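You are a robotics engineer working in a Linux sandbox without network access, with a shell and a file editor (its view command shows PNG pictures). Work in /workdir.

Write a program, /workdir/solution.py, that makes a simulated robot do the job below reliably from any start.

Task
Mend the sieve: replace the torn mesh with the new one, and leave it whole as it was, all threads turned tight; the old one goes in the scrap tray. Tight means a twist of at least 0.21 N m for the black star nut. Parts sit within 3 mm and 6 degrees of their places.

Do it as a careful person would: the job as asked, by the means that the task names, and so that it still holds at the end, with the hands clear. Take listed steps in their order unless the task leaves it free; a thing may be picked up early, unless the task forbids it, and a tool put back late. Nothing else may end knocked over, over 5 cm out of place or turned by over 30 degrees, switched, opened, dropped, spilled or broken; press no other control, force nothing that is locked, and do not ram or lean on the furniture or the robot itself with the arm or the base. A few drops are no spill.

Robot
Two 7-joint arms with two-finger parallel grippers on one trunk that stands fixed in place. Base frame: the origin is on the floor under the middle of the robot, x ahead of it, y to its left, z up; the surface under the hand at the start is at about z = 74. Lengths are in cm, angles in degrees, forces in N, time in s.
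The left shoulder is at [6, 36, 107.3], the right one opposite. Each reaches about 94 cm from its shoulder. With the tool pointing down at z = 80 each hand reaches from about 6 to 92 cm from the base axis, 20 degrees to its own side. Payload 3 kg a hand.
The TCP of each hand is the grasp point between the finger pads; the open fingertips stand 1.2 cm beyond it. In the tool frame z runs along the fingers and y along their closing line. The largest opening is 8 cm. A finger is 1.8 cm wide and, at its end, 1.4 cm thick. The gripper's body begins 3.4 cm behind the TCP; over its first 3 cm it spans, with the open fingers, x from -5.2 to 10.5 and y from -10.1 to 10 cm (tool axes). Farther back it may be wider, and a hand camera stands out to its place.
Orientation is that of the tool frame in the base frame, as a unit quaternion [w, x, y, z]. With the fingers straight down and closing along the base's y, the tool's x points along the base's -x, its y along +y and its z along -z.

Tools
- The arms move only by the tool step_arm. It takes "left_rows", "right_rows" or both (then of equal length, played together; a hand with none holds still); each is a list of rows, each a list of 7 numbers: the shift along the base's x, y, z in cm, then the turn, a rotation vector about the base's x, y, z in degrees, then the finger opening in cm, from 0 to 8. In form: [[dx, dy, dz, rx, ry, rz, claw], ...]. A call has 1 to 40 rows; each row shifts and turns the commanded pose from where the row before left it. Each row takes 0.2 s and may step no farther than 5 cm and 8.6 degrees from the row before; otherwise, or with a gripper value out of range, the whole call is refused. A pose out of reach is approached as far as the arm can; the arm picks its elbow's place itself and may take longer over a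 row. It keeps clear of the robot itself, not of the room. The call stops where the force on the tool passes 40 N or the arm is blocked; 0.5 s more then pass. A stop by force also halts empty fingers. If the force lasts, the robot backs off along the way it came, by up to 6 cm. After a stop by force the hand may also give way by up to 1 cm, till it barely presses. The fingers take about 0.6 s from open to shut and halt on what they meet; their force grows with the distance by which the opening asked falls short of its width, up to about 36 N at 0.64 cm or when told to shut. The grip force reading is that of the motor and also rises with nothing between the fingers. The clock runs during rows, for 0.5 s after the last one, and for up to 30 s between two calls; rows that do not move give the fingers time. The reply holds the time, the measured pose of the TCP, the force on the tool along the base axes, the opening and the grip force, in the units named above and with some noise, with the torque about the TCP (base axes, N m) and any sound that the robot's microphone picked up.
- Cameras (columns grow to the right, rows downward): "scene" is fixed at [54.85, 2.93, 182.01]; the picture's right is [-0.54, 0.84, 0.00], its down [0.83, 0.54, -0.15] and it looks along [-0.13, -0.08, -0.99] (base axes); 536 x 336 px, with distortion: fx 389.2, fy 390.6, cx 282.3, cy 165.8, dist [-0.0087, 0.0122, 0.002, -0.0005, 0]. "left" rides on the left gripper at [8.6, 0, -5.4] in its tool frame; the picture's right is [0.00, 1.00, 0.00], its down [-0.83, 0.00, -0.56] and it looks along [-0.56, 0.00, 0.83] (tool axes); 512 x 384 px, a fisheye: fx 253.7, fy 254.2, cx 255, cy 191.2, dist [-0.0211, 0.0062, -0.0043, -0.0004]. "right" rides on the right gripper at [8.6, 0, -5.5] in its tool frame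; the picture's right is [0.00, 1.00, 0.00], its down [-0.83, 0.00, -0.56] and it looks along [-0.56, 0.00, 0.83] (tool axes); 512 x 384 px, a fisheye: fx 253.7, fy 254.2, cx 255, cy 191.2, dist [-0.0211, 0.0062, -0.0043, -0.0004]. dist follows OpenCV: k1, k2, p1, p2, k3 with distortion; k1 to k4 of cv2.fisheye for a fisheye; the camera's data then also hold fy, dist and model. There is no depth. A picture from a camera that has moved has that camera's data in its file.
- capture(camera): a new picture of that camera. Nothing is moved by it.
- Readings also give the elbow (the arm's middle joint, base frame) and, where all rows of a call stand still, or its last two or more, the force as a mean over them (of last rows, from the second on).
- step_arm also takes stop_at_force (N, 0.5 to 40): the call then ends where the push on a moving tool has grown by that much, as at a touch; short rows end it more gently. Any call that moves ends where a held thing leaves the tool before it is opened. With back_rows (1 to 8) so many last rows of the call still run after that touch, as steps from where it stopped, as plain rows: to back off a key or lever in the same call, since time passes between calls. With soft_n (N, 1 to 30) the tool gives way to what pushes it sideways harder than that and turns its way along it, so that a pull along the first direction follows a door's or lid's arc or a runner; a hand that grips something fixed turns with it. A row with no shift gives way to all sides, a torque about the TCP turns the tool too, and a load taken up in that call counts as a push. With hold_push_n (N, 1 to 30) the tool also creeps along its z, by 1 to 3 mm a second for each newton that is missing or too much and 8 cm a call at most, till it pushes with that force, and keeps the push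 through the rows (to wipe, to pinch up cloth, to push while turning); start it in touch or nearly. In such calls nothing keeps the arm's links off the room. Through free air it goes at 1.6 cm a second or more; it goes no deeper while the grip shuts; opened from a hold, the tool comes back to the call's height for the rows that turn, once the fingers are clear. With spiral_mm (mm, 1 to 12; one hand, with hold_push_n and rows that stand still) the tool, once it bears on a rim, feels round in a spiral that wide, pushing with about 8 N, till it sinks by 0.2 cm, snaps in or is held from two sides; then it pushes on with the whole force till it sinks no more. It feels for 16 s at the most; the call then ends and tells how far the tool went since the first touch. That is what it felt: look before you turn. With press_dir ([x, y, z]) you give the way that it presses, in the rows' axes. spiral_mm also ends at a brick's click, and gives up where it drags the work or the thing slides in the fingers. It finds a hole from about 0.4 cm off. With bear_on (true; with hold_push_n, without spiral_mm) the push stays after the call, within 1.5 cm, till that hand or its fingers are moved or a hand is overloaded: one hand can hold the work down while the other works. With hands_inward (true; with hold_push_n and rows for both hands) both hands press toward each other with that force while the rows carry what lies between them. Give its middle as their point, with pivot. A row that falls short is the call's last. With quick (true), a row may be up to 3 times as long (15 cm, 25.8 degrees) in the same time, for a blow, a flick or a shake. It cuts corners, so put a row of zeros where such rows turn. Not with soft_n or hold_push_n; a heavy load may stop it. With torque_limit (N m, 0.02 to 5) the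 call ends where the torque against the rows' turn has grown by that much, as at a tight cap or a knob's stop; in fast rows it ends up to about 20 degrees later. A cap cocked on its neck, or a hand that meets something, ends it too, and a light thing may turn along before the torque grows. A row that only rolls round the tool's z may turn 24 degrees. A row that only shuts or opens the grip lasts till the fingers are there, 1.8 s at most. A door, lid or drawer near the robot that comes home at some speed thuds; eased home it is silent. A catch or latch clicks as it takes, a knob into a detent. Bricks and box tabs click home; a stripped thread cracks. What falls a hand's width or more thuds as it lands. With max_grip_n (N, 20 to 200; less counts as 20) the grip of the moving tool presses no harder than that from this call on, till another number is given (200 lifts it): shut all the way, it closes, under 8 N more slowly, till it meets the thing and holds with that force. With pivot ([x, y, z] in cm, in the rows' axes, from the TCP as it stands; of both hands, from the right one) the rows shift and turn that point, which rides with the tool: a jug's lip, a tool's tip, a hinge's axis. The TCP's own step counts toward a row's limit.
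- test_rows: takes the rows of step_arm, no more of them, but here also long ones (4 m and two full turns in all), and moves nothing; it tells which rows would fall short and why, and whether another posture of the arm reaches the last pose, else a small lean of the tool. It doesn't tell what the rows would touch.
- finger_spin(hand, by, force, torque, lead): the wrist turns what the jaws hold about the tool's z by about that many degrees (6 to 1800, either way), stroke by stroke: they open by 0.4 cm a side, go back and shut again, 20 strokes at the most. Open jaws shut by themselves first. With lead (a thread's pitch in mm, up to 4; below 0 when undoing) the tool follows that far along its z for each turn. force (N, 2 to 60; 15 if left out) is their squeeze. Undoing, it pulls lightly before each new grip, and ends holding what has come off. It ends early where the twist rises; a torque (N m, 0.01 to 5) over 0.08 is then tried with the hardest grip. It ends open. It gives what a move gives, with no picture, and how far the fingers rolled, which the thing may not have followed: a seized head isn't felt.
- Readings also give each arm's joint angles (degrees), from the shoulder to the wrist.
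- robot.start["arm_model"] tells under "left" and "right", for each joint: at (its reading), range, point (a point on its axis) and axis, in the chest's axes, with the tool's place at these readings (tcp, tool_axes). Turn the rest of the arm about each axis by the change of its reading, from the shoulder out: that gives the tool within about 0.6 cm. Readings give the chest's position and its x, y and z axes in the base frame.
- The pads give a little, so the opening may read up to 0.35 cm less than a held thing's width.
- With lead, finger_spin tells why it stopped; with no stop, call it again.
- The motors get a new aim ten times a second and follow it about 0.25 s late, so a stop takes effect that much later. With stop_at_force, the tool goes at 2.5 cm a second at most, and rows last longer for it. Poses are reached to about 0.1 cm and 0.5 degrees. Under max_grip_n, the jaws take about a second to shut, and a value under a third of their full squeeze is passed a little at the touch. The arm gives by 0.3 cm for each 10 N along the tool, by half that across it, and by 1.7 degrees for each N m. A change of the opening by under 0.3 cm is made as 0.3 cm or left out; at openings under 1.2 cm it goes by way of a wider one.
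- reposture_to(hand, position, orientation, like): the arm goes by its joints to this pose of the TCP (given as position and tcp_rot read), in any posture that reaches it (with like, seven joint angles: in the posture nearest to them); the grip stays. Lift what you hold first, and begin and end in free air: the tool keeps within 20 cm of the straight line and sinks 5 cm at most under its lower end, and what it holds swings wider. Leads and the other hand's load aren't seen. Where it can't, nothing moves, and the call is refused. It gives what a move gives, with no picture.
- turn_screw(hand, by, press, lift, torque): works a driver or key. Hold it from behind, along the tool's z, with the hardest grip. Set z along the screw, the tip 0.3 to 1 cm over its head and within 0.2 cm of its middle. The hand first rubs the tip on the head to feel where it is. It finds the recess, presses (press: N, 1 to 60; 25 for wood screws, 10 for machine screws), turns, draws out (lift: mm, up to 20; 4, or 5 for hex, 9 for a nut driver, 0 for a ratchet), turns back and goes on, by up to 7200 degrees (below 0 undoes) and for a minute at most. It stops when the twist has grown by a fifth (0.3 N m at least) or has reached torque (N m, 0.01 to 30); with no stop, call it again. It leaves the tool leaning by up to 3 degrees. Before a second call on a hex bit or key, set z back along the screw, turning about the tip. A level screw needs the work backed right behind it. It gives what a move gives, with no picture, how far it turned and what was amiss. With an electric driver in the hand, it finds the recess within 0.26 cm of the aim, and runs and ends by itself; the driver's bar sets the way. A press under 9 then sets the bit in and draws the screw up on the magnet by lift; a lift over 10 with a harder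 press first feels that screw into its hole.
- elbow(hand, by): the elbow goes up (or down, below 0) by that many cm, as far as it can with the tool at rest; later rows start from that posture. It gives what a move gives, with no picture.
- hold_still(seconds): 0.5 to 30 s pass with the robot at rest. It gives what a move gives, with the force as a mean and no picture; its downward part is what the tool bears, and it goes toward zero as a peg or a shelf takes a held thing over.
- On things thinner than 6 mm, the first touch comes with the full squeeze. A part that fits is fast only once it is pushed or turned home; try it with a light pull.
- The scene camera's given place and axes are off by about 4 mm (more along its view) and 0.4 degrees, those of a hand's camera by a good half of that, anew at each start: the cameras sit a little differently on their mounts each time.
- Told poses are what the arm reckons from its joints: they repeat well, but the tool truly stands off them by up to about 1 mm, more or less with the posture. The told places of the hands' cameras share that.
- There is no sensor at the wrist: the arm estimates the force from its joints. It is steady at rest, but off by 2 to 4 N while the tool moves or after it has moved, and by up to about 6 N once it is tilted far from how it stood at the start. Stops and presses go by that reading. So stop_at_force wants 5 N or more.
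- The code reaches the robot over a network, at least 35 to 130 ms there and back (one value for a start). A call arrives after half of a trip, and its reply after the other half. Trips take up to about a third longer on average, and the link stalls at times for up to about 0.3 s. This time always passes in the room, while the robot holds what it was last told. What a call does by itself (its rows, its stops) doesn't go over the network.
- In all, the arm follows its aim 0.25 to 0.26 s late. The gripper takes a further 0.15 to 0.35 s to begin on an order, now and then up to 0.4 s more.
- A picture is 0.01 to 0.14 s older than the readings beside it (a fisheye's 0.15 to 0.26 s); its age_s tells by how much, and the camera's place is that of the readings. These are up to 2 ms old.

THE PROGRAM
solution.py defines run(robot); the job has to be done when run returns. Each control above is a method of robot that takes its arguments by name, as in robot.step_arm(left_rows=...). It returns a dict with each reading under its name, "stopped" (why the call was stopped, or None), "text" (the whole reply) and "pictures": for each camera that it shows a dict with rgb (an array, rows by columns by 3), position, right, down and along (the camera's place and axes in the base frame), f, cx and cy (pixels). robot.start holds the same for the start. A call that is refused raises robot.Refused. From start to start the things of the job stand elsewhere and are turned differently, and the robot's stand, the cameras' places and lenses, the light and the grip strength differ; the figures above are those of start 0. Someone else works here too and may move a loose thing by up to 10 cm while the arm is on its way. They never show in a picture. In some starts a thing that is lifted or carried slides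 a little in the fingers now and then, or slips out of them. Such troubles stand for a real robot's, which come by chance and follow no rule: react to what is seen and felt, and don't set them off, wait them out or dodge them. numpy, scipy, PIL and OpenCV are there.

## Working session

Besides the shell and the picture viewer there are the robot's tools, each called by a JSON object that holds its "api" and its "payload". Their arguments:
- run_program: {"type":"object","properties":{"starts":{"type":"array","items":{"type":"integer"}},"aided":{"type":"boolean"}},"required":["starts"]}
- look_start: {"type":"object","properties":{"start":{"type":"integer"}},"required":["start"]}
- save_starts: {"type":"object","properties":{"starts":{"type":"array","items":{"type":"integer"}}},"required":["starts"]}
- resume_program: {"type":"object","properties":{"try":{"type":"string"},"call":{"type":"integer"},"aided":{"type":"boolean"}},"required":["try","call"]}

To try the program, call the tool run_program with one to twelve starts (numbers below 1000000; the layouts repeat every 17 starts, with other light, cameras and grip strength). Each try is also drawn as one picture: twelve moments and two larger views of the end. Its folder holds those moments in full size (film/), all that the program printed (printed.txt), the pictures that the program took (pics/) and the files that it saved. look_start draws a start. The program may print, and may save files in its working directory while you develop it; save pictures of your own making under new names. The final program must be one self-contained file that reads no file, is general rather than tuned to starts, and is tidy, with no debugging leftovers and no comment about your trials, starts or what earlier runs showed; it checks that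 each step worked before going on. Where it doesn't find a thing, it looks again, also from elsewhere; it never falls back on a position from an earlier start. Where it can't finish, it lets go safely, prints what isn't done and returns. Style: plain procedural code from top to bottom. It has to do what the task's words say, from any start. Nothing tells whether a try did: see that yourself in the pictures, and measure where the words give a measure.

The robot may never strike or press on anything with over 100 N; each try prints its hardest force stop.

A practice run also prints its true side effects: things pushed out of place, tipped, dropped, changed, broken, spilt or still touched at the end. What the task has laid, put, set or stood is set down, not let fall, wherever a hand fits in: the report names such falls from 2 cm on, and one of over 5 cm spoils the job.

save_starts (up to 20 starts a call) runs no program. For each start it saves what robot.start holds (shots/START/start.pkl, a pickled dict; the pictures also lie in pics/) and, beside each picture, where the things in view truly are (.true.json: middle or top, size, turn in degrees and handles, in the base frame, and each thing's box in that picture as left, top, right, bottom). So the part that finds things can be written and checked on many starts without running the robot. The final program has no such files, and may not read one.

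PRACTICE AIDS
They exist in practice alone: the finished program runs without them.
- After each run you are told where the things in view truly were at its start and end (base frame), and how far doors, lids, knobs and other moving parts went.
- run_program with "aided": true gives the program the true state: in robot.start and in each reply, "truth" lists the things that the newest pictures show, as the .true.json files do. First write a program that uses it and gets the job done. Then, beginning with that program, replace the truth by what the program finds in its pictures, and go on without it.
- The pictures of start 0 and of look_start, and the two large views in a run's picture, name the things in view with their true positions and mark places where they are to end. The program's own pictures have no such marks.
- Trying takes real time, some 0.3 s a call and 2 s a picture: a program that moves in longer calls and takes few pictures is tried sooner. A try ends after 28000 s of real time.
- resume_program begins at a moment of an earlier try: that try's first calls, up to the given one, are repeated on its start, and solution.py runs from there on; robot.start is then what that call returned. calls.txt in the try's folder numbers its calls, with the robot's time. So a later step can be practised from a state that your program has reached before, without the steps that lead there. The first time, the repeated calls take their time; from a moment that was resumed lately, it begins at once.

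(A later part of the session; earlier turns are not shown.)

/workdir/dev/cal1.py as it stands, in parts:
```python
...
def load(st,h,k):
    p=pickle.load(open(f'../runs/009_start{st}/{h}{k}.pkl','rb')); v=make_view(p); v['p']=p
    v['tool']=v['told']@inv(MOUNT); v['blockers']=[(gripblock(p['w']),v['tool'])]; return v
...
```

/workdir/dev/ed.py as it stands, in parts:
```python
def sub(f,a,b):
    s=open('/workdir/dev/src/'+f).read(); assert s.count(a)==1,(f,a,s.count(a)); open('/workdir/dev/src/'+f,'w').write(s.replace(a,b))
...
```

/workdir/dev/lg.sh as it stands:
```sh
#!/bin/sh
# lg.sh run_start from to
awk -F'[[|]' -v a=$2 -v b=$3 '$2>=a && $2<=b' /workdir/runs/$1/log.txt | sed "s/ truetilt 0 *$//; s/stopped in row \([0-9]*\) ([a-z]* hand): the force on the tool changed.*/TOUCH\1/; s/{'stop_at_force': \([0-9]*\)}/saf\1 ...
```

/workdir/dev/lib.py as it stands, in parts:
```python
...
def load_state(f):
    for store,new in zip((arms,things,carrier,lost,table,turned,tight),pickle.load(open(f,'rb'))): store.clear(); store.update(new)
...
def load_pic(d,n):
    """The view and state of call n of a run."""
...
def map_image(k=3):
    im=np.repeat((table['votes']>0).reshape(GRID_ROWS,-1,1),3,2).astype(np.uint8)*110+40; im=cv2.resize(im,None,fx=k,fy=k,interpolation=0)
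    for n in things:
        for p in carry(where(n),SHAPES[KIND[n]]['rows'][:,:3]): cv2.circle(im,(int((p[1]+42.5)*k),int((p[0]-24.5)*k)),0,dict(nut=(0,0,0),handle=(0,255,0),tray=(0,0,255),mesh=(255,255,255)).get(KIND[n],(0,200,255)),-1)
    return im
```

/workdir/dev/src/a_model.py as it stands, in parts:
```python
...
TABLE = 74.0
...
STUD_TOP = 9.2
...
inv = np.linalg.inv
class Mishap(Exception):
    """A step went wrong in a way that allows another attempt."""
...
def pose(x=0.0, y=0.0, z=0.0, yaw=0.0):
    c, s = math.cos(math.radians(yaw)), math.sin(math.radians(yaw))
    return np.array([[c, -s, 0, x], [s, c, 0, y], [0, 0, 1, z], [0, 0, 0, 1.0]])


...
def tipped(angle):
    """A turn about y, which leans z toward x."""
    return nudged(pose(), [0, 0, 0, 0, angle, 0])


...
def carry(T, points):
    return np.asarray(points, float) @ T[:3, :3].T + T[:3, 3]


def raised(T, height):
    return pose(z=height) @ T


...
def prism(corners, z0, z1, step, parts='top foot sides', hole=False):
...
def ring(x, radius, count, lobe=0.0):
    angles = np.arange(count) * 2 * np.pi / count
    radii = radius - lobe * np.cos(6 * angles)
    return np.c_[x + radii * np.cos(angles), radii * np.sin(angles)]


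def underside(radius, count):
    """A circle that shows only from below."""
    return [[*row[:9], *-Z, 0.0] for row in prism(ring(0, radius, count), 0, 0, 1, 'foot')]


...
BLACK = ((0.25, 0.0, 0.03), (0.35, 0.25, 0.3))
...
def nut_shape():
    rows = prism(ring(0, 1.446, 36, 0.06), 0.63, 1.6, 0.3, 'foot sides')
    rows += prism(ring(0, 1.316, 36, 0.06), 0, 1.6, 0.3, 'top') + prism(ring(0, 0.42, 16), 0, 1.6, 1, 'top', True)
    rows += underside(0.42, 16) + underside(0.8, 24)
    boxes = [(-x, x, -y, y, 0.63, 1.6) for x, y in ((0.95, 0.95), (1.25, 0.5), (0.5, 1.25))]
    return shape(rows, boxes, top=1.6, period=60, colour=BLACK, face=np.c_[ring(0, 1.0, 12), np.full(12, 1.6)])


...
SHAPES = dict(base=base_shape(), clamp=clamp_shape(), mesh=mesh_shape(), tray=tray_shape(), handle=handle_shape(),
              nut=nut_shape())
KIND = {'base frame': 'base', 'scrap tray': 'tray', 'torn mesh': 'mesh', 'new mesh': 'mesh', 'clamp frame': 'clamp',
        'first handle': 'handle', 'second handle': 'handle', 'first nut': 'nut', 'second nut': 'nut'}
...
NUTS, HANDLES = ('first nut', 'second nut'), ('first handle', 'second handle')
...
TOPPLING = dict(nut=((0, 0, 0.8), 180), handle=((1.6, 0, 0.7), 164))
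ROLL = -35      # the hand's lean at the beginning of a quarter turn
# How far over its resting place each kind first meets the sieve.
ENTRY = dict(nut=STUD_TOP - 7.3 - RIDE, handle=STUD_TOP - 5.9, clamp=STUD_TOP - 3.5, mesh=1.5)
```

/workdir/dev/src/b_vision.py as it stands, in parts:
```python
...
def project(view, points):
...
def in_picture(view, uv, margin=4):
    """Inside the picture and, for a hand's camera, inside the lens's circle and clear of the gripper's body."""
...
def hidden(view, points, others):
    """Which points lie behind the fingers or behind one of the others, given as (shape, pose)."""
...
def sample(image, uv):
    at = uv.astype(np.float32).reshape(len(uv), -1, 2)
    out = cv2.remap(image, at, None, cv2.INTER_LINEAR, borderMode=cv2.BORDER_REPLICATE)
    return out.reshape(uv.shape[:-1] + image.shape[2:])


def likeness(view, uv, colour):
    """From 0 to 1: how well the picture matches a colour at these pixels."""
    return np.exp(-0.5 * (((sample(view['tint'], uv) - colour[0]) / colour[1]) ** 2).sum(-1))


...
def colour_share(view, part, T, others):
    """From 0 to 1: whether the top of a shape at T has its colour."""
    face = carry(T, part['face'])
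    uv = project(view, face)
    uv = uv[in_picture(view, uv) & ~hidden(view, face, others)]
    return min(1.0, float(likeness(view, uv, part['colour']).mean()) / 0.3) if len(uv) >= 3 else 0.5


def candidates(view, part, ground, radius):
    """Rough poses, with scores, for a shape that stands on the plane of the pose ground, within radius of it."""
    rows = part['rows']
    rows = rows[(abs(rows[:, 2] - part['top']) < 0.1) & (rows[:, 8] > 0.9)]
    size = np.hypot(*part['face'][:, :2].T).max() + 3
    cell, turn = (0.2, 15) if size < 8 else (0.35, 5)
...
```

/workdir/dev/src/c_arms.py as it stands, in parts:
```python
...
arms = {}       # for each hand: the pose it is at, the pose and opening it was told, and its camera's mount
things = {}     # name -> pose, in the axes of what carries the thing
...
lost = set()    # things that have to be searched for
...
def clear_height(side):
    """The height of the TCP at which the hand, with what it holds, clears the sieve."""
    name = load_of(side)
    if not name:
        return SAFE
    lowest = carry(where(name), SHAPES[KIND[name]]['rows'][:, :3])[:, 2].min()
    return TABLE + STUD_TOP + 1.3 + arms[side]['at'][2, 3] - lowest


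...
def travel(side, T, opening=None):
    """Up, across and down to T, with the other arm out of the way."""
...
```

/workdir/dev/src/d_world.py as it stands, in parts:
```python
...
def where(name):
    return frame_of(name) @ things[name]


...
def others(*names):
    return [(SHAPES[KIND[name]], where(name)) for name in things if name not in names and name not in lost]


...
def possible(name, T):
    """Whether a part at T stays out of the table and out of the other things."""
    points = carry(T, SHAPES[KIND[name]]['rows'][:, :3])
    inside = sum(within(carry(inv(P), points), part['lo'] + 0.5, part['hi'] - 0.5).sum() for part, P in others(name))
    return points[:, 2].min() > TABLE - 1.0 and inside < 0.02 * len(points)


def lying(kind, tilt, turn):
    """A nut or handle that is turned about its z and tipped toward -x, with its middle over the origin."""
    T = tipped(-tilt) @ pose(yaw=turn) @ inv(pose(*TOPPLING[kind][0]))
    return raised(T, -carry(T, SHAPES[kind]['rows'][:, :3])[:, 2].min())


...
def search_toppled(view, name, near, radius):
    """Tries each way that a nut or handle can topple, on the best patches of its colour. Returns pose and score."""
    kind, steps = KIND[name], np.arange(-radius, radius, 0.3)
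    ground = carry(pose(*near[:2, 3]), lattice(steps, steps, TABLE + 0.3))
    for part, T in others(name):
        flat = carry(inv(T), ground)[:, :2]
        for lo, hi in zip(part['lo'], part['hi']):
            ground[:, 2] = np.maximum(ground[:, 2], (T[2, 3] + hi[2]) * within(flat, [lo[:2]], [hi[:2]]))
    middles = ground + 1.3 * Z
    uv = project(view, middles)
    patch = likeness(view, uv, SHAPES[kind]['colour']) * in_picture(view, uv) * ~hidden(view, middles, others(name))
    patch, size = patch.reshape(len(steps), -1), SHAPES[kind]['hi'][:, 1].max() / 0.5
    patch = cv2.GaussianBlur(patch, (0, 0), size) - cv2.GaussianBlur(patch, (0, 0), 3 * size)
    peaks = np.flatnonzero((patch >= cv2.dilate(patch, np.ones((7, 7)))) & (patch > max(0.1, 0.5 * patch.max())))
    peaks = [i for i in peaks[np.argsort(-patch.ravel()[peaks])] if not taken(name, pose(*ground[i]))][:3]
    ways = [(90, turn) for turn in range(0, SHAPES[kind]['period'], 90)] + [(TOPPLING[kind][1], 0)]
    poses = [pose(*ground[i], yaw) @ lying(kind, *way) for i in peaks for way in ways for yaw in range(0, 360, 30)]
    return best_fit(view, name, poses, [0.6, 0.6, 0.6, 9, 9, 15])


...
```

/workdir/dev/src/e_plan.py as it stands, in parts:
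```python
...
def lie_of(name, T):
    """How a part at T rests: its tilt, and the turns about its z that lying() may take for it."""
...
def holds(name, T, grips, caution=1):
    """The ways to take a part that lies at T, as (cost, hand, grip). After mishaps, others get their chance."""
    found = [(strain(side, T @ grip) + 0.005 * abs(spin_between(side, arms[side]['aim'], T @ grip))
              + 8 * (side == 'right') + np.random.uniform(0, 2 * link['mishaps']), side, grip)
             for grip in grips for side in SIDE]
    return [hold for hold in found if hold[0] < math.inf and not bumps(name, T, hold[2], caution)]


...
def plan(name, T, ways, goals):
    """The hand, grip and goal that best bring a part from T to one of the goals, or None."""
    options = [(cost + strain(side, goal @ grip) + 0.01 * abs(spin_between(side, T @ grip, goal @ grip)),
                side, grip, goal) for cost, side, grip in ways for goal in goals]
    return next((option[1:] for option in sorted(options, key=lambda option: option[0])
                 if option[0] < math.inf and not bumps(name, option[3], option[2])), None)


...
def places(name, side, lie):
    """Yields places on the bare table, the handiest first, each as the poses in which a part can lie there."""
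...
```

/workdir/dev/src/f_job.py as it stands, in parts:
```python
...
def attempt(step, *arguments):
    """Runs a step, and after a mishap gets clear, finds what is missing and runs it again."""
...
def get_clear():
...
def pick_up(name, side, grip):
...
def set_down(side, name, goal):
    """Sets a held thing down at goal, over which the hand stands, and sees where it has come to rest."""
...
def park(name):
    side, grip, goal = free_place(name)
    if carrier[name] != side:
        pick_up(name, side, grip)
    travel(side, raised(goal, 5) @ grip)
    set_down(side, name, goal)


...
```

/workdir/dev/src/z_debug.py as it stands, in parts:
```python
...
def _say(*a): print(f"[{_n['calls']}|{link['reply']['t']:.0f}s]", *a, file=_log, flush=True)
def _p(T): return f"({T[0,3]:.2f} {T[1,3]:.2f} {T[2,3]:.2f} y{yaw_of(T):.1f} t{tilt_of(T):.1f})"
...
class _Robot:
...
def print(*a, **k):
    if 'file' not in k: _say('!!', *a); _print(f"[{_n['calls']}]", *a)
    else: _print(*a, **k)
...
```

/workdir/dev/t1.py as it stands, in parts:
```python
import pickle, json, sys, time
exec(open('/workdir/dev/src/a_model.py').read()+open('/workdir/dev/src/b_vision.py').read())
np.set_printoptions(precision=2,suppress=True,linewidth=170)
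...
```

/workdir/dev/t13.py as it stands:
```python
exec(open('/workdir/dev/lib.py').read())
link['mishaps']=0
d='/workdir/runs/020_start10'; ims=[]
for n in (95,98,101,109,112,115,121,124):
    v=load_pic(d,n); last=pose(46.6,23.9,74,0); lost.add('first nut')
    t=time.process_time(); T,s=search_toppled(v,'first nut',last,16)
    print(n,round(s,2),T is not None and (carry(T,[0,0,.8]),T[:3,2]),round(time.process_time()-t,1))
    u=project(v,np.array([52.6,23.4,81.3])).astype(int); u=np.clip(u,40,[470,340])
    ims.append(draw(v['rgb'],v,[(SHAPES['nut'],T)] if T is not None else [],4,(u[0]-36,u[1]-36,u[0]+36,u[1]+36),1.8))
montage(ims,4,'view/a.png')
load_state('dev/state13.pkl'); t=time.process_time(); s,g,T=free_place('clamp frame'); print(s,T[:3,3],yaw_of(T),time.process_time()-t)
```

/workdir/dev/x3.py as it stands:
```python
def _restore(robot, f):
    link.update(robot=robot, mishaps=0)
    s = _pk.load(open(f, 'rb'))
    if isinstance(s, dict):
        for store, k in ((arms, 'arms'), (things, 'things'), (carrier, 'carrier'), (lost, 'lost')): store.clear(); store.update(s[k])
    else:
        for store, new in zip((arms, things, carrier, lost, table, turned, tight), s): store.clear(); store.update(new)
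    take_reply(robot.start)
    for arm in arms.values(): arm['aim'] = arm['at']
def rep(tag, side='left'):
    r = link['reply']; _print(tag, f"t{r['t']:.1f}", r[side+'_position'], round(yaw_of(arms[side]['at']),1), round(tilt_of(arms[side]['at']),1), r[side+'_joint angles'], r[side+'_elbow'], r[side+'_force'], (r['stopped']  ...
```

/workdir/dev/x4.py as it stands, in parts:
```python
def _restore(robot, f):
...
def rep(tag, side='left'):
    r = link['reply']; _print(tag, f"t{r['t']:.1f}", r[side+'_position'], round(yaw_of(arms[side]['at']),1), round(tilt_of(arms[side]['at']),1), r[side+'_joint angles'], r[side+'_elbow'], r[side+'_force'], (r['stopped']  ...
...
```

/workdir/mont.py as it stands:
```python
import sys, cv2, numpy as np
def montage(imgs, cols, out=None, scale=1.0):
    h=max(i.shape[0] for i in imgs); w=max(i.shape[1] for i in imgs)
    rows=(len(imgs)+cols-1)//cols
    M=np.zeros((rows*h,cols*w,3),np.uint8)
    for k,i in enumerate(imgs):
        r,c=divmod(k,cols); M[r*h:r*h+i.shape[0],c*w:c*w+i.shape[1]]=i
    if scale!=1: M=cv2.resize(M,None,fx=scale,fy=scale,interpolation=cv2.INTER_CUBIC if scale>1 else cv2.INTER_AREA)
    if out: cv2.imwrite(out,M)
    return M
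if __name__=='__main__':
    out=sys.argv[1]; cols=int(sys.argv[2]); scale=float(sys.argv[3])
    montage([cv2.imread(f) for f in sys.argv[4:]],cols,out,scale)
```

View /workdir/view/a.png

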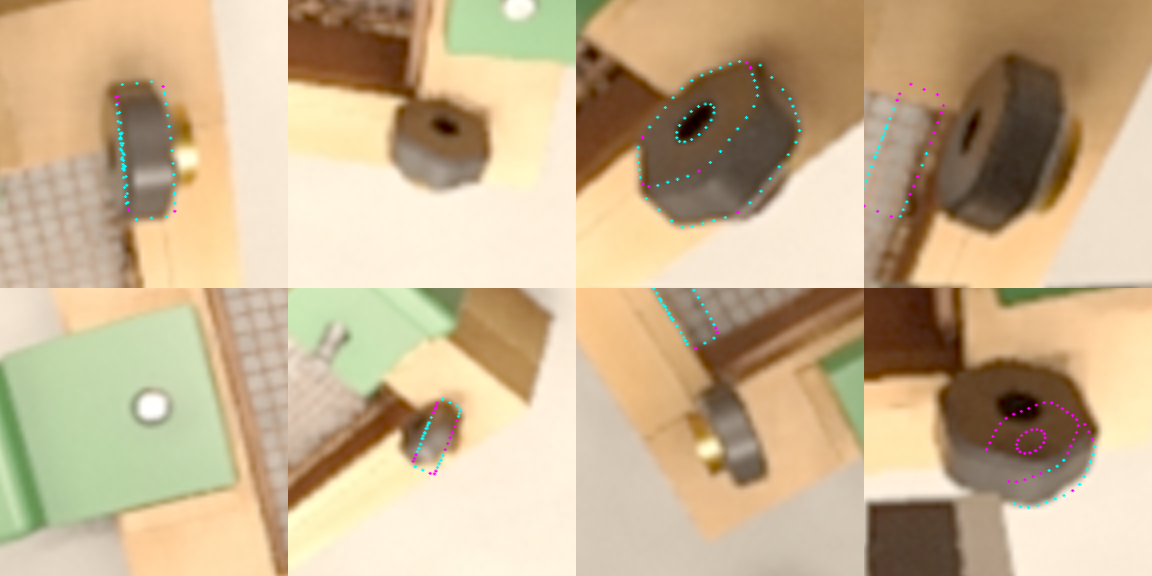

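```bash
cd /workdir && cat > dev/t14.py <<'EOF'
exec(open('/workdir/dev/lib.py').read())
import re
def ratio(view,T):
    m=carry(T,1.1*Z); uv=project(view,m); r=1.45*view['f'][0]/np.linalg.norm(m-view['T'][:3,3])
    inside=np.median(sample(view['light'],project(view,carry(T,np.c_[ring(0,0.9,12),np.full(12,1.1)]))))
    return np.median(sample(view['light'],uv+ring(0,1.45*r,24)))/inside
for d in sorted(glob.glob('runs/019_start*')+glob.glob('runs/020_start[1258]')):
    calls=[(int(m[1]),m[2]) for l in open(d+'/log.txt') if (m:=re.match(r'\[(\d+)\|\d+s\]\s+see (\w+ nut)',l)) and 'FAILED' not in l]
    out={'table':[],'stud':[]}
    for n,name in calls:
        s=pickle.load(open(f'{d}/s{n:04d}.pkl','rb'))
        k='table' if s['carrier'][name] is None and s['things'][name][2,3]<76 else 'stud'
        if k=='stud' and n%5: continue
        v=load_pic(d,n); out[k].append(round(float(ratio(v,where(name))),1))
    print(d[5:],sorted(out['table']),sorted(out['stud']))
d='/workdir/runs/020_start10'
for n in (95,98,101,109,112,115,121,124):
    v=load_pic(d,n); last=pose(46.6,23.9,74,0); lost.add('first nut')
    T,s=search_toppled(v,'first nut',last,16)
    print(n,round(s,2),carry(T,[0,0,.8]),round(ratio(v,T),2),'true',round(ratio(v,pose(52.7,23.3,81.3)@tipped(-90)@pose(z=-.8)),2))
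EOF
python dev/t14.py
```

```text
019_start1 [2.0, 3.6, 5.2, 5.3, 6.3, 6.9] [1.5, 2.5, 2.6, 2.8, 2.9, 3.0, 3.2, 3.7, 4.4, 5.8, 9.3, 10.5]
019_start10 [1.8, 3.2] [2.8, 3.9, 5.0, 5.5, 5.5]
019_start11 [1.5, 1.9, 2.6, 2.7, 3.3, 4.0] [1.2, 1.8, 1.8, 2.1, 2.1, 2.6, 2.9, 3.3, 3.8, 4.2, 4.5, 5.0]
019_start12 [1.7, 2.1, 2.1, 2.2, 2.2, 2.4] [2.3, 3.1, 3.3, 3.7, 3.7, 3.9, 4.0, 5.2, 5.6, 7.4]
019_start16 [1.9, 2.1, 2.5, 3.2, 4.3, 4.8] [1.0, 1.5, 1.5, 2.4, 3.2, 3.6, 5.2, 7.2, 10.2]
019_start3 [2.9, 3.7, 4.4, 5.8, 8.8, 14.2] [2.0, 2.2, 2.5, 2.9, 3.0, 4.0, 4.6, 6.7, 7.7, 7.9, 8.7]
019_start6 [2.7, 2.9, 4.2, 5.6, 6.2, 6.8] [1.9, 2.1, 2.2, 2.3, 2.6, 2.7, 2.9, 3.1, 4.3, 6.7]
019_start9 [1.8, 3.4, 3.7, 5.0, 5.6, 10.8] [2.0, 2.6, 2.8, 2.9, 2.9, 3.0, 3.8, 4.2, 4.2, 4.4, 6.7, 8.7]
020_start1 [2.1, 2.6, 3.2, 4.2, 5.4, 8.3] [1.7, 2.3]
020_start2 [1.4, 1.6, 2.0, 2.2, 2.4, 2.5] [2.4, 3.7]
020_start5 [1.4, 2.1, 2.2, 2.7, 3.1, 3.2, 5.4, 5.6, 11.3] [2.0, 2.2, 4.6, 6.3]
020_start8 [1.7, 2.6, 2.9, 4.9, 5.0, 6.1] [3.0, 11.3, 12.0, 12.2, 12.9, 13.3, 14.1, 15.5, 15.8, 15.9]
95 0.72 [52.86 23.29 81.19] 2.74 true 2.7
98 0.76 [43.62 20.95 77.52] 1.26 true 3.7
101 0.63 [52.84 23.19 80.98] 4.09 true 4.2
109 0.62 [52.18 19.01 77.15] 1.04 true 5.38
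112 0.34 [30.49 16.89 75.64] 1.96 true 1.0
115 0.52 [53.   23.33 80.99] 2.65 true 2.88
121 0.8 [51.62 20.23 77.38] 1.23 true 1.98
124 0.58 [59.64 25.69 75.31] 3.26 true 6.54
```

```bash
cd /workdir && cat > /tmp/e5.py <<'EOF'
exec(open('dev/ed.py').read())
sub('a_model.py',"    rows += underside(0.42, 16) + underside(0.8, 24)\n","    rows += prism(ring(0, 0.8, 24), 0, 0.4, 0.13, 'sides') + underside(0.8, 24) + underside(0.42, 16)\n")
sub('b_vision.py','''    uv = uv[in_picture(view, uv) & ~hidden(view, face, others)]
    return min(1.0, float(likeness(view, uv, part['colour']).mean()) / 0.3) if len(uv) >= 3 else 0.5
''','''    uv = uv[in_picture(view, uv) & ~hidden(view, face, others)]
    if len(uv) < 3:
        return 0.5
    share = likeness(view, uv, part['colour']).mean() / 0.3
    if part['colour'] == BLACK:     # unlike a shadow or the gauze, a black thing is darker than all round it
        around = uv.mean(0) + ring(0, 2.1 * view['f'][0] / np.linalg.norm(face.mean(0) - view['T'][:3, 3]), 24)
        share = min(share, np.median(sample(view['light'], around)) / (np.median(sample(view['light'], uv)) + 1) - 0.7)
    return float(np.clip(share, 0, 1))
''')
sub('a_model.py',"face=np.c_[ring(0, 1.0, 12), np.full(12, 1.6)])","face=np.c_[ring(0, 1.0, 12), np.full(12, 1.3)])")
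sub('d_world.py',"    patch = likeness(view, uv, SHAPES[kind]['colour']) * in_picture(view, uv) * ~hidden(view, middles, others(name))\n",
"    seen = in_picture(view, uv) & ~hidden(view, middles, others(name))\n    patch = seen * likeness(view, uv, SHAPES[kind]['colour']) ** 2\n")
sub('d_world.py',"pose(*ground[i]))][:3]","pose(*ground[i]))][:4]")
EOF
python /tmp/e5.py; python dev/t13.py | head -8; cat dev/x3.py > dev/x4.py; cat >> dev/x4.py <<'EOF'
def topple(name, tilt, turn):
    kind = KIND[name]; T = where(name)
    grip = pose(*TOPPLING[kind][0]) @ pose(yaw=-turn) @ tipped(tilt + ROLL) @ pose(z=0.9)
    ways = holds(name, T, [grip])
    if not ways: return False
    lie = lying(kind, max(tilt - 90, -TOPPLING[kind][1]), turn)
    for goals in places(name, 'left', lie):
        choice = plan(name, T, ways, goals)
        if choice: break
    side, grip, goal = choice
    _say('TOPPLE', name, tilt, turn, _p(T @ grip), _p(goal @ grip))
    pick_up(name, side, grip)
    travel(side, raised(goal, 5) @ grip); rep('over goal', side)
    try: set_down(side, name, goal)
    except Mishap as e: _say('!!', e); lost.discard(name)
    rep('left it', side)
    return True
def run(robot):
    robot = _Robot(robot); _restore(robot, '/workdir/runs/020_start2/state0221.pkl')
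    try:
        for name, turns in (('first nut', range(0, 360, 30)), ('second nut', range(0, 360, 30)), ('first handle', (0, 180, 90, 270)), ('second handle', (90, 270, 0, 180))):
            for turn in turns:
                if topple(name, 0, turn): break
            else: _say('no way for', name)
    except Exception: _say(_tb.format_exc())
    _pk.dump((arms, things, carrier, lost, table, turned, tight, _n), open('end.pkl', 'wb'))
EOF
./mk.sh dev/x4.py; python - <<'EOF'
exec(open('/workdir/dev/lib.py').read())
load_state('runs/020_start2/state0221.pkl'); cv2.imwrite('view/b.png',map_image(5)); print({n:where(n)[:3,3] for n in things})
EOF
```

```text
95 0.66 (array([52.86, 23.39, 81.24]), array([-0.99, -0.01, -0.13])) 7.2
98 0.63 (array([52.95, 23.47, 80.88]), array([-1.  ,  0.01,  0.03])) 6.9
101 0.68 (array([52.95, 23.03, 80.82]), array([-1.  ,  0.09, -0.03])) 7.0
109 0.31 (array([46.06, 34.49, 75.76]), array([-0.09,  0.99,  0.09])) 6.6
112 0.48 (array([30.12, 16.88, 75.81]), array([-0.09,  0.99, -0.07])) 5.6
115 0.5 (array([52.8 , 23.07, 80.97]), array([-1.  , -0.01, -0.01])) 7.9
121 0.37 (array([51.62, 20.25, 77.36]), array([1.  , 0.08, 0.  ])) 6.8
124 0.63 (array([59.52, 25.59, 75.19]), array([-1.  , -0.  , -0.08])) 6.4
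1651 solution.py
{'base frame': array([63.  , 16.73, 74.01]), 'scrap tray': array([ 63.1 , -18.97,  74.16]), 'torn mesh': array([63.  , 16.73, 76.01]), 'new mesh': array([63.99, 42.61, 74.58]), 'clamp frame': array([84.9 , 16.99, 74.  ]), 'first handle': array([45.82, 12.93, 73.99]), 'second handle': array([44.97,  1.04, 73.99]), 'first nut': array([46.  , -8.04, 73.98]), 'second nut': array([ 48.04, -13.99,  74.  ])}
```

{"api": "resume_program", "payload": {"try": "020_start2", "call": 221, "aided": true}}

```text
start 2: the program ran to its end; ended at 484 s after 76 calls; force stops 0; side effects: none; picture: runs/023_start2/film.png
truly, at the start (base frame, cm): sieve base frame middle [62.9, 16.9, 78.6], turned -93.0 degrees; new mesh middle [63.8, 43.0, 76.4], turned -10.0 degrees; sieve clamp frame middle [62.9, 16.9, 78.9], turned -93.0 degrees; green sieve handle middle [63.6, 28.5, 81.3], turned 87.0 degrees; green sieve handle middle [62.3, 5.2, 81.3], turned -93.0 degrees; black star nut middle [63.5, 26.9, 82.1], turned -93.0 degrees; black star nut middle [62.3, 6.8, 82.1], turned -93.0 degrees; torn mesh middle [62.9, 16.9, 77.5], turned -93.0 degrees; scrap tray top [63.1, -18.0, 74.4], turned -121.0 degrees; scrap tray middle [63.1, -18.0, 75.7], turned -121.0 degrees; mesh board middle [62.3, 52.8, 75.1], turned -104.0 degrees
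truly, at the end (base frame, cm): sieve base frame middle [63.0, 16.8, 78.6], turned -92.0 degrees; new mesh middle [63.8, 43.0, 76.4], turned -10.0 degrees; sieve clamp frame middle [84.9, 17.1, 75.4], turned -92.0 degrees; green sieve handle middle [45.3, 14.9, 77.2], turned 177.0 degrees; green sieve handle middle [46.6, 23.5, 77.2], turned 132.0 degrees; black star nut middle [45.4, -8.6, 75.4], turned -66.0 degrees; black star nut middle [48.0, -13.9, 74.8], turned -151.0 degrees; torn mesh middle [62.9, 16.9, 77.5], turned -92.0 degrees; scrap tray top [63.1, -18.0, 74.4], turned -121.0 degrees; mesh board middle [62.3, 52.8, 75.1], turned -104.0 degrees
over goal t389.0 [44.49, -8.45, 80.96] -155.1 55.0 [65.3, 36.2, -4.3, 114.4, -72.1, 56.3, -35.9] [17.08, 13.28, 128.01] [-1.4, -0.4, 2.0] 
left it t394.4 [44.25, -8.4, 83.01] -155.2 55.4 [65.0, 33.4, -3.5, 115.6, -71.4, 57.8, -37.6] [16.7, 14.2, 129.09] [-0.8, -1.0, 0.9] 
over goal t442.4 [45.16, 14.9, 82.35] 176.9 55.1 [52.6, 36.6, 9.1, 111.8, -93.7, 51.6, -40.4] [20.4, -15.02, 127.81] [0.5, 1.1, 0.4] 
left it t448.9 [45.09, 14.87, 84.74] 177.2 54.4 [51.9, 33.3, 9.7, 113.2, -91.4, 51.0, -43.6] [19.81, -16.09, 129.2] [-0.3, 1.8, 0.0] 
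over goal t477.3 [46.45, 23.6, 82.34] 132.4 55.0 [80.0, 72.4, -24.7, 50.3, -25.1, 85.9, -58.1] [14.99, -4.71, 109.7] [2.1, 0.7, 0.2] 
left it t483.4 [46.43, 23.56, 84.76] 132.5 54.7 [80.2, 68.9, -24.1, 53.1, -26.4, 86.2, -58.6] [14.81, -4.79, 111.68] [2.3, 1.0, -1.2]
```

```bash
cd /workdir && dev/lg.sh 023_start2 0 100 175 | grep -v 'step [lr] n[0-9]* .* j3 [-0-9.]* $'
```

```text
[0|364s] TOPPLE first nut 0 0 (45.54 -8.25 75.52 y24.8 t34.9) (44.33 -8.31 75.91 y-155.2 t55.0)
[4|372s] repo l n0 [45.51 -8.29 93.07] aim (45.58 -8.13 93.00 y24.8 t34.9) F[-1.3 0.0 -0.8] w3.97 j3 -35.3 
[7|374s] see first nut [0.9] (45.96 -7.89 74.03 y24.2 t0.2) err [-0.03 0.01 0.03] y-0.8
[9|376s] see first nut [0.81] (45.93 -7.88 74.04 y23.8 t0.2) err [-0.07 0.03 0.04] y-1.2
[10|378s] step l n5 [45.57 -8.12 75.67] aim (45.48 -8.11 75.65 y24.9 t34.9) F[-0.9 1.1 1.0] w3.97 j3 -41.4 saf7 
[15|389s] load first nut [0.66 0.63] (-0.57 0.01 -1.61 y-5.9 t34.8) err [-0.07 -0.09 0.04] y10.0 truetilt 90
[17|392s] step l n3 [44.36 -8.38 75.96] aim (44.23 -8.35 75.69 y-155.1 t55.2) F[-1.0 2.5 2.0] w2.91 j3 -4.4 saf7 TOUCH3
[20|394s] search left first nut [0.0 0.0 0.33 0.0 0.0 0.28 0.36 0.0 0.0 0.22] 0.36 (46.51 -12.09 79.75 y-152.8 t0.7)
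[20|394s] see first nut [0.53] (46.02 -8.16 75.57 y-156.8 t90.1) err [-0.11 0.1 0.16] y29.2 truetilt 90 
[20|394s] no way for second nut
[20|394s] TOPPLE first handle 0 0 (46.89 12.87 75.44 y-3.0 t35.7) (45.26 15.04 77.30 y176.9 t55.0)
[22|400s] repo l n0 [30.95 31.99 119.99] aim (44.35 -8.38 93.00 y-155.2 t55.4) F[-0.6 -0.9 -0.3] w3.6 j3 0.4 
[24|404s] repo r n0 [58.42 15.6 96.04] aim (31.06 -32.04 119.99 y-0.3 t0.3) F[-0.4 -2.1 0.3] w8.0 j3 1.1 
[27|406s] see base [0.8] (62.47 16.70 73.83 y87.8 t0.2) err [-0.54 -0.09 -0.17] y-0.2
[30|410s] see base [0.85] (63.16 16.49 73.77 y87.7 t0.2) err [ 0.16 -0.33 -0.23] y-0.3
[33|415s] see base [0.81] (63.06 17.19 73.86 y87.8 t0.1) err [ 0.07 0.39 -0.14] y-0.2
[36|425s] repo r n0 [46.95 12.84 93.04] aim (46.89 12.87 92.96 y-3.0 t35.7) F[0.5 0.1 -0.4] w6.01 j3 -37.5 
[39|427s] see first handle [0.95] (45.64 12.94 73.94 y-2.9 t0.6) err [-0.18 0.06 -0.04] y0.1
[41|428s] see first handle [0.95] (45.64 12.96 74.00 y-3.0 t0.5) err [-0.17 0.08 0.01] y0.0
[42|431s] step r n5 [46.79 12.94 75.5] aim (46.85 12.90 75.52 y-2.9 t35.5) F[0.1 1.2 0.4] w6.01 j3 -35.8 saf7 TOUCH5
[47|442s] load first handle [0.94 0.94] (-1.82 0.01 -0.54 y-0.2 t35.7) err [-0.29 -0.04 0.01] y154.5 truetilt 91
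[49|445s] step r n3 [45.14 15.01 77.74] aim (45.20 15.05 77.07 y177.0 t54.3) F[1.4 0.0 -0.6] w4.93 j3 8.4 saf7 TOUCH3
[50|446s] step r n2 [45.14 15.02 77.74] aim (45.20 15.05 77.07 y177.0 t54.3) F[1.5 -0.2 -0.7] w4.93 j3 8.4 saf7 TOUCH2
[53|449s] see first handle [0.94] (46.42 14.86 78.94 y176.9 t89.8) err [-0.28 0.03 0.15] y-0.1 truetilt 90 
[53|449s] TOPPLE second handle 0 0 (46.05 0.99 75.43 y-2.8 t35.1) (46.50 23.55 77.30 y132.2 t55.0)
[57|459s] repo r n0 [46.07 0.99 93.02] aim (46.05 1.01 93.00 y-2.8 t35.1) F[0.8 0.0 0.0] w6.04 j3 -51.4 
[60|461s] see second handle [0.96] (44.82 1.06 73.95 y-2.7 t0.6) err [-0.19 0.09 -0.03] y0.3
[62|463s] see second handle [0.91] (44.80 1.04 73.95 y-2.7 t0.7) err [-0.21 0.07 -0.03] y0.3
[63|465s] step r n5 [45.88 1.04 75.5] aim (45.96 0.99 75.49 y-2.7 t35.7) F[1.5 1.7 1.5] w6.04 j3 -50.8 saf7 
[67|475s] repo r n0 [46.54 23.55 91.11] aim (45.96 0.99 91.09 y-2.7 t35.7) F[1.7 1.1 -0.1] w4.93 j3 -26.8 
[70|477s] load second handle [0.91 0.93] (-1.72 0.02 -0.60 y-0.1 t35.2) err [-0.22 0.17 0.03] y-167.6 truetilt 90
[72|480s] step r n3 [46.39 23.63 77.84] aim (46.49 23.58 77.17 y132.3 t54.8) F[2.1 0.1 1.4] w4.93 j3 -23.8 saf7 TOUCH3
[73|481s] step r n2 [46.4 23.63 77.84] aim (46.49 23.58 77.17 y132.3 t54.8) F[1.8 0.2 1.9] w4.93 j3 -23.7 saf7 TOUCH2
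[76|483s] see second handle [0.92] (47.29 22.59 78.91 y132.6 t89.8) err [-0.26 0.13 0.12] y0.6 truetilt 90 
```

View /workdir/runs/023_start2/film.png

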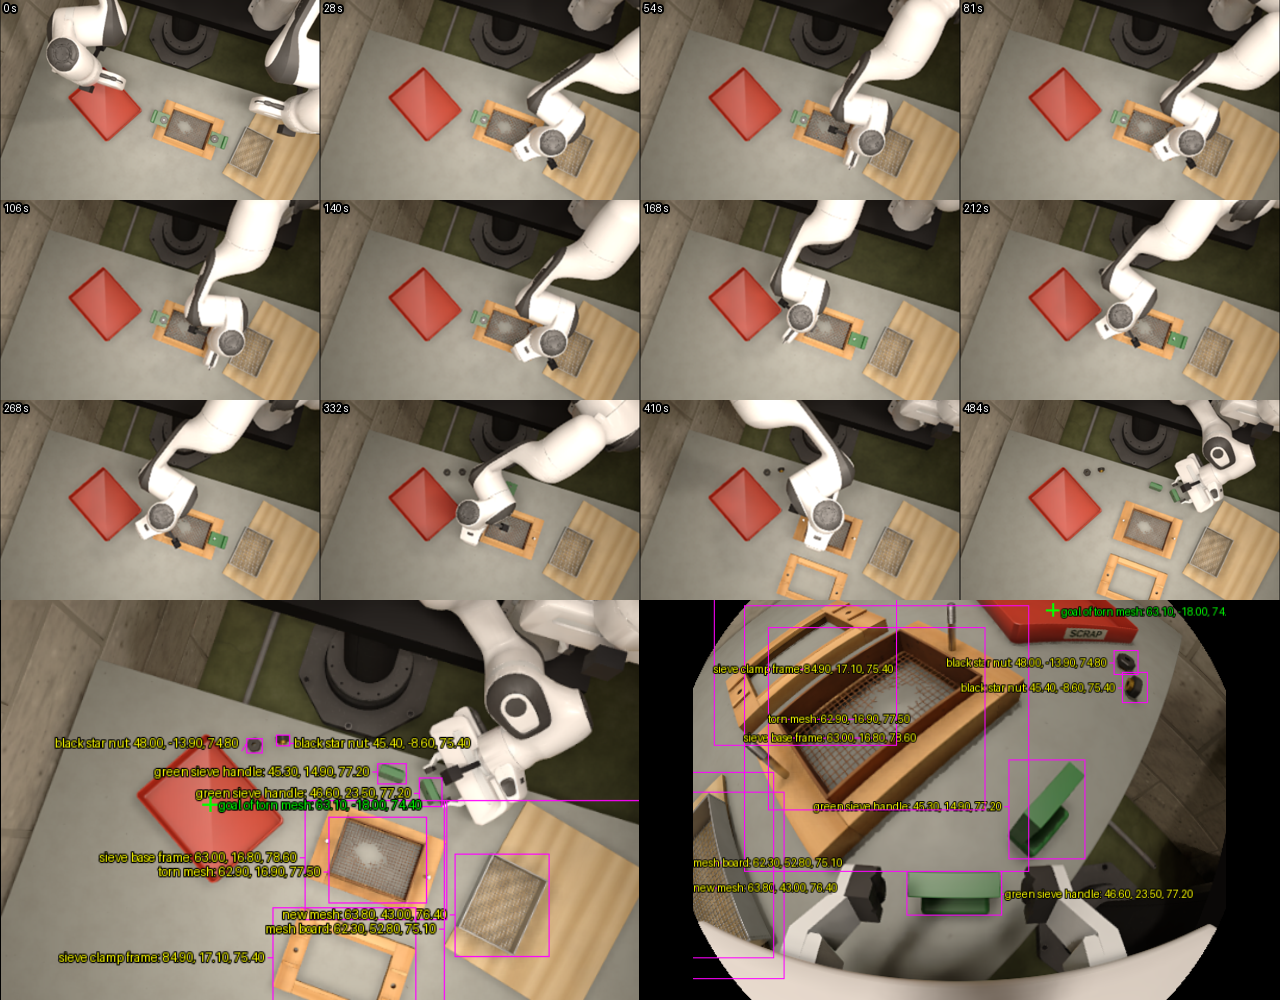

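```bash
cd /workdir && cat > /tmp/e6.py <<'EOF'
exec(open('dev/ed.py').read())
sub('d_world.py',"""    T = tipped(-tilt) @ pose(yaw=turn) @ inv(pose(*TOPPLING[kind][0]))
    return raised(T, -carry(T, SHAPES[kind]['rows'][:, :3])[:, 2].min())
""","""    T = tipped(-tilt) @ pose(yaw=turn) @ inv(pose(*TOPPLING[kind][0]))
    return raised(T, -lowest(kind, T))
""")
sub('c_arms.py',"""    lowest = carry(where(name), SHAPES[KIND[name]]['rows'][:, :3])[:, 2].min()
    return TABLE + STUD_TOP + 1.3 + arms[side]['at'][2, 3] - lowest
""","""    return TABLE + STUD_TOP + 1.3 + arms[side]['at'][2, 3] - lowest(KIND[name], where(name))
""")
sub('d_world.py',"return points[:, 2].min() > TABLE - 1.0","return lowest(KIND[name], T) > TABLE - 1.0")
sub('a_model.py',"mesh=1.5)\n","""mesh=1.5)


def lowest(kind, T):
    rows = SHAPES[kind]['rows']
    return (carry(T, rows[:, :3])[:, 2] - rows[:, 12]).min()
""")
EOF
python /tmp/e6.py; cat dev/x3.py > dev/x4.py; cat >> dev/x4.py <<'EOF'
def rgrip(name, tilt, turn): return pose(*TOPPLING[KIND[name]][0]) @ pose(yaw=-turn) @ tipped(tilt + ROLL) @ pose(z=0.9)
def topple(name, tilt, turn):
    global usable
    kind = KIND[name]; grip = rgrip(name, tilt, turn)
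    if not holds(name, where(name), [grip]):
        keep = usable; usable = lambda name, T: holds(name, T, [grip], 2)
        try: park(name)
        finally: usable = keep
    T = where(name); ways = holds(name, T, [grip])
    lie = lying(kind, tilt - 90, turn)
    for goals in places(name, 'left', lie):
        choice = plan(name, T, ways, goals)
        if choice: break
    side, grip, goal = choice
    _say('TOPPLE', name, tilt, turn, _p(T @ grip), _p(goal @ grip))
    pick_up(name, side, grip)
    travel(side, raised(goal, 5) @ grip); rep('over goal', side)
    try: set_down(side, name, goal)
    except Mishap as e: _say('!!', e); lost.discard(name)
def turn_now(name):
    T = where(name); return math.degrees(math.atan2(T[2, 1], -T[2, 0]))
def upright(name):
    if lie_of(name, where(name))[0]:
        park(name); raise Mishap('again')
def run(robot):
    robot = _Robot(robot); _restore(robot, '/workdir/runs/023_start2/end.pkl')
    for f in (lambda: topple('first nut', -90, turn_now('first nut')), lambda: topple('second nut', 0, 0), lambda: topple('first handle', -90, 0),
              lambda: attempt(upright, 'second handle'), lambda: topple('second handle', 0, 90)):
        try: f()
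        except Exception: _say(_tb.format_exc()); get_clear()
    _pk.dump((arms, things, carrier, lost, table, turned, tight, _n), open('mid.pkl', 'wb')); _say('MID')
    for name in (*NUTS, *HANDLES):
        try:
            things[name] = pose(*where(name)[:2, 3] + (2, -2), TABLE); lost.add(name)
            attempt(upright, name)
        except Exception: _say(_tb.format_exc()); get_clear(); lost.clear()
    _pk.dump((arms, things, carrier, lost, table, turned, tight, _n), open('end.pkl', 'wb'))
EOF
./mk.sh dev/x4.py; tail -2 runs/023_start2/calls.txt
```

```text
1666 solution.py
296 483.4 s step_arm
297 483.9 s capture
```

{"api": "resume_program", "payload": {"try": "023_start2", "call": 297, "aided": true}}

```text
start 2: the program ran to its end; ended at 880 s after 287 calls; force stops 0; side effects: sieve nut1 is still touched; picture: runs/024_start2/film.png
truly, at the start (base frame, cm): sieve base frame middle [62.9, 16.9, 78.6], turned -93.0 degrees; new mesh middle [63.8, 43.0, 76.4], turned -10.0 degrees; sieve clamp frame middle [62.9, 16.9, 78.9], turned -93.0 degrees; green sieve handle middle [63.6, 28.5, 81.3], turned 87.0 degrees; green sieve handle middle [62.3, 5.2, 81.3], turned -93.0 degrees; black star nut middle [63.5, 26.9, 82.1], turned -93.0 degrees; black star nut middle [62.3, 6.8, 82.1], turned -93.0 degrees; torn mesh middle [62.9, 16.9, 77.5], turned -93.0 degrees; scrap tray top [63.1, -18.0, 74.4], turned -121.0 degrees; scrap tray middle [63.1, -18.0, 75.7], turned -121.0 degrees; mesh board middle [62.3, 52.8, 75.1], turned -104.0 degrees
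truly, at the end (base frame, cm): sieve base frame middle [63.0, 16.8, 78.6], turned -92.0 degrees; new mesh middle [63.8, 43.0, 76.4], turned -10.0 degrees; sieve clamp frame middle [84.9, 17.1, 75.4], turned -92.0 degrees; green sieve handle middle [45.3, 14.9, 77.2], turned 177.0 degrees; green sieve handle middle [45.3, -15.1, 77.2], turned 178.0 degrees; black star nut middle [46.1, -6.2, 75.4], turned 69.0 degrees; black star nut middle [31.0, -32.0, 119.0], turned 0.0 degrees; torn mesh middle [62.9, 16.9, 77.5], turned -92.0 degrees; scrap tray top [63.1, -18.0, 74.4], turned -121.0 degrees; scrap tray middle [63.1, -18.0, 75.7], turned -121.0 degrees
over goal t567.4 [43.26, 1.18, 80.87] 164.7 55.0 [106.0, 41.0, -50.8, 132.0, -70.5, 25.1, -32.1] [5.41, -10.51, 127.71] [0.7, 1.9, 1.1] 
[62] Trying again: stopped in row 2 (right hand): the arm was blocked (forearm on something outside); the commanded pose is now the measured one
[64] Trying again: stopped in row 2 (right hand): the arm was blocked (forearm on something outside); the commanded pose is now the measured one
[66] Trying again: stopped in row 2 (right hand): the arm was blocked (forearm on something outside); the commanded pose is now the measured one
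[68] Trying again: stopped in row 2 (right hand): the arm was blocked (forearm on something outside); the commanded pose is now the measured one
[70] Trying again: stopped in row 2 (right hand): the arm was blocked (forearm on something outside); the commanded pose is now the measured one
[72] Trying again: stopped in row 2 (right hand): the arm was blocked (forearm on something outside); the commanded pose is now the measured one
[74] Trying again: stopped in row 2 (right hand): the arm was blocked (forearm on something outside); the commanded pose is now the measured one
[76] Trying again: stopped in row 2 (right hand): the arm was blocked (forearm on something outside); the commanded pose is now the measured one
[78] Trying again: stopped in row 2 (right hand): the arm was blocked (forearm on something outside); the commanded pose is now the measured one
[80] Trying again: stopped in row 2 (right hand): the arm was blocked (forearm on something outside); the commanded pose is now the measured one
[89] Trying again: the right hand fell short
[90] Trying again: the right hand fell short
[91] Trying again: the right hand fell short
[92] Trying again: the right hand fell short
[93] Trying again: the right hand fell short
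[94] Trying again: the right hand fell short
[95] Trying again: the right hand fell short
[96] Trying again: the right hand fell short
[97] Trying again: the right hand fell short
[98] Trying again: the right hand fell short
[129] Trying again: again
[146] Trying again: again
[163] Trying again: again
[180] Trying again: again
[197] Trying again: again
[214] Trying again: again
[234] Trying again: again
[251] Trying again: again
[268] Trying again: again
[285] Trying again: again
```

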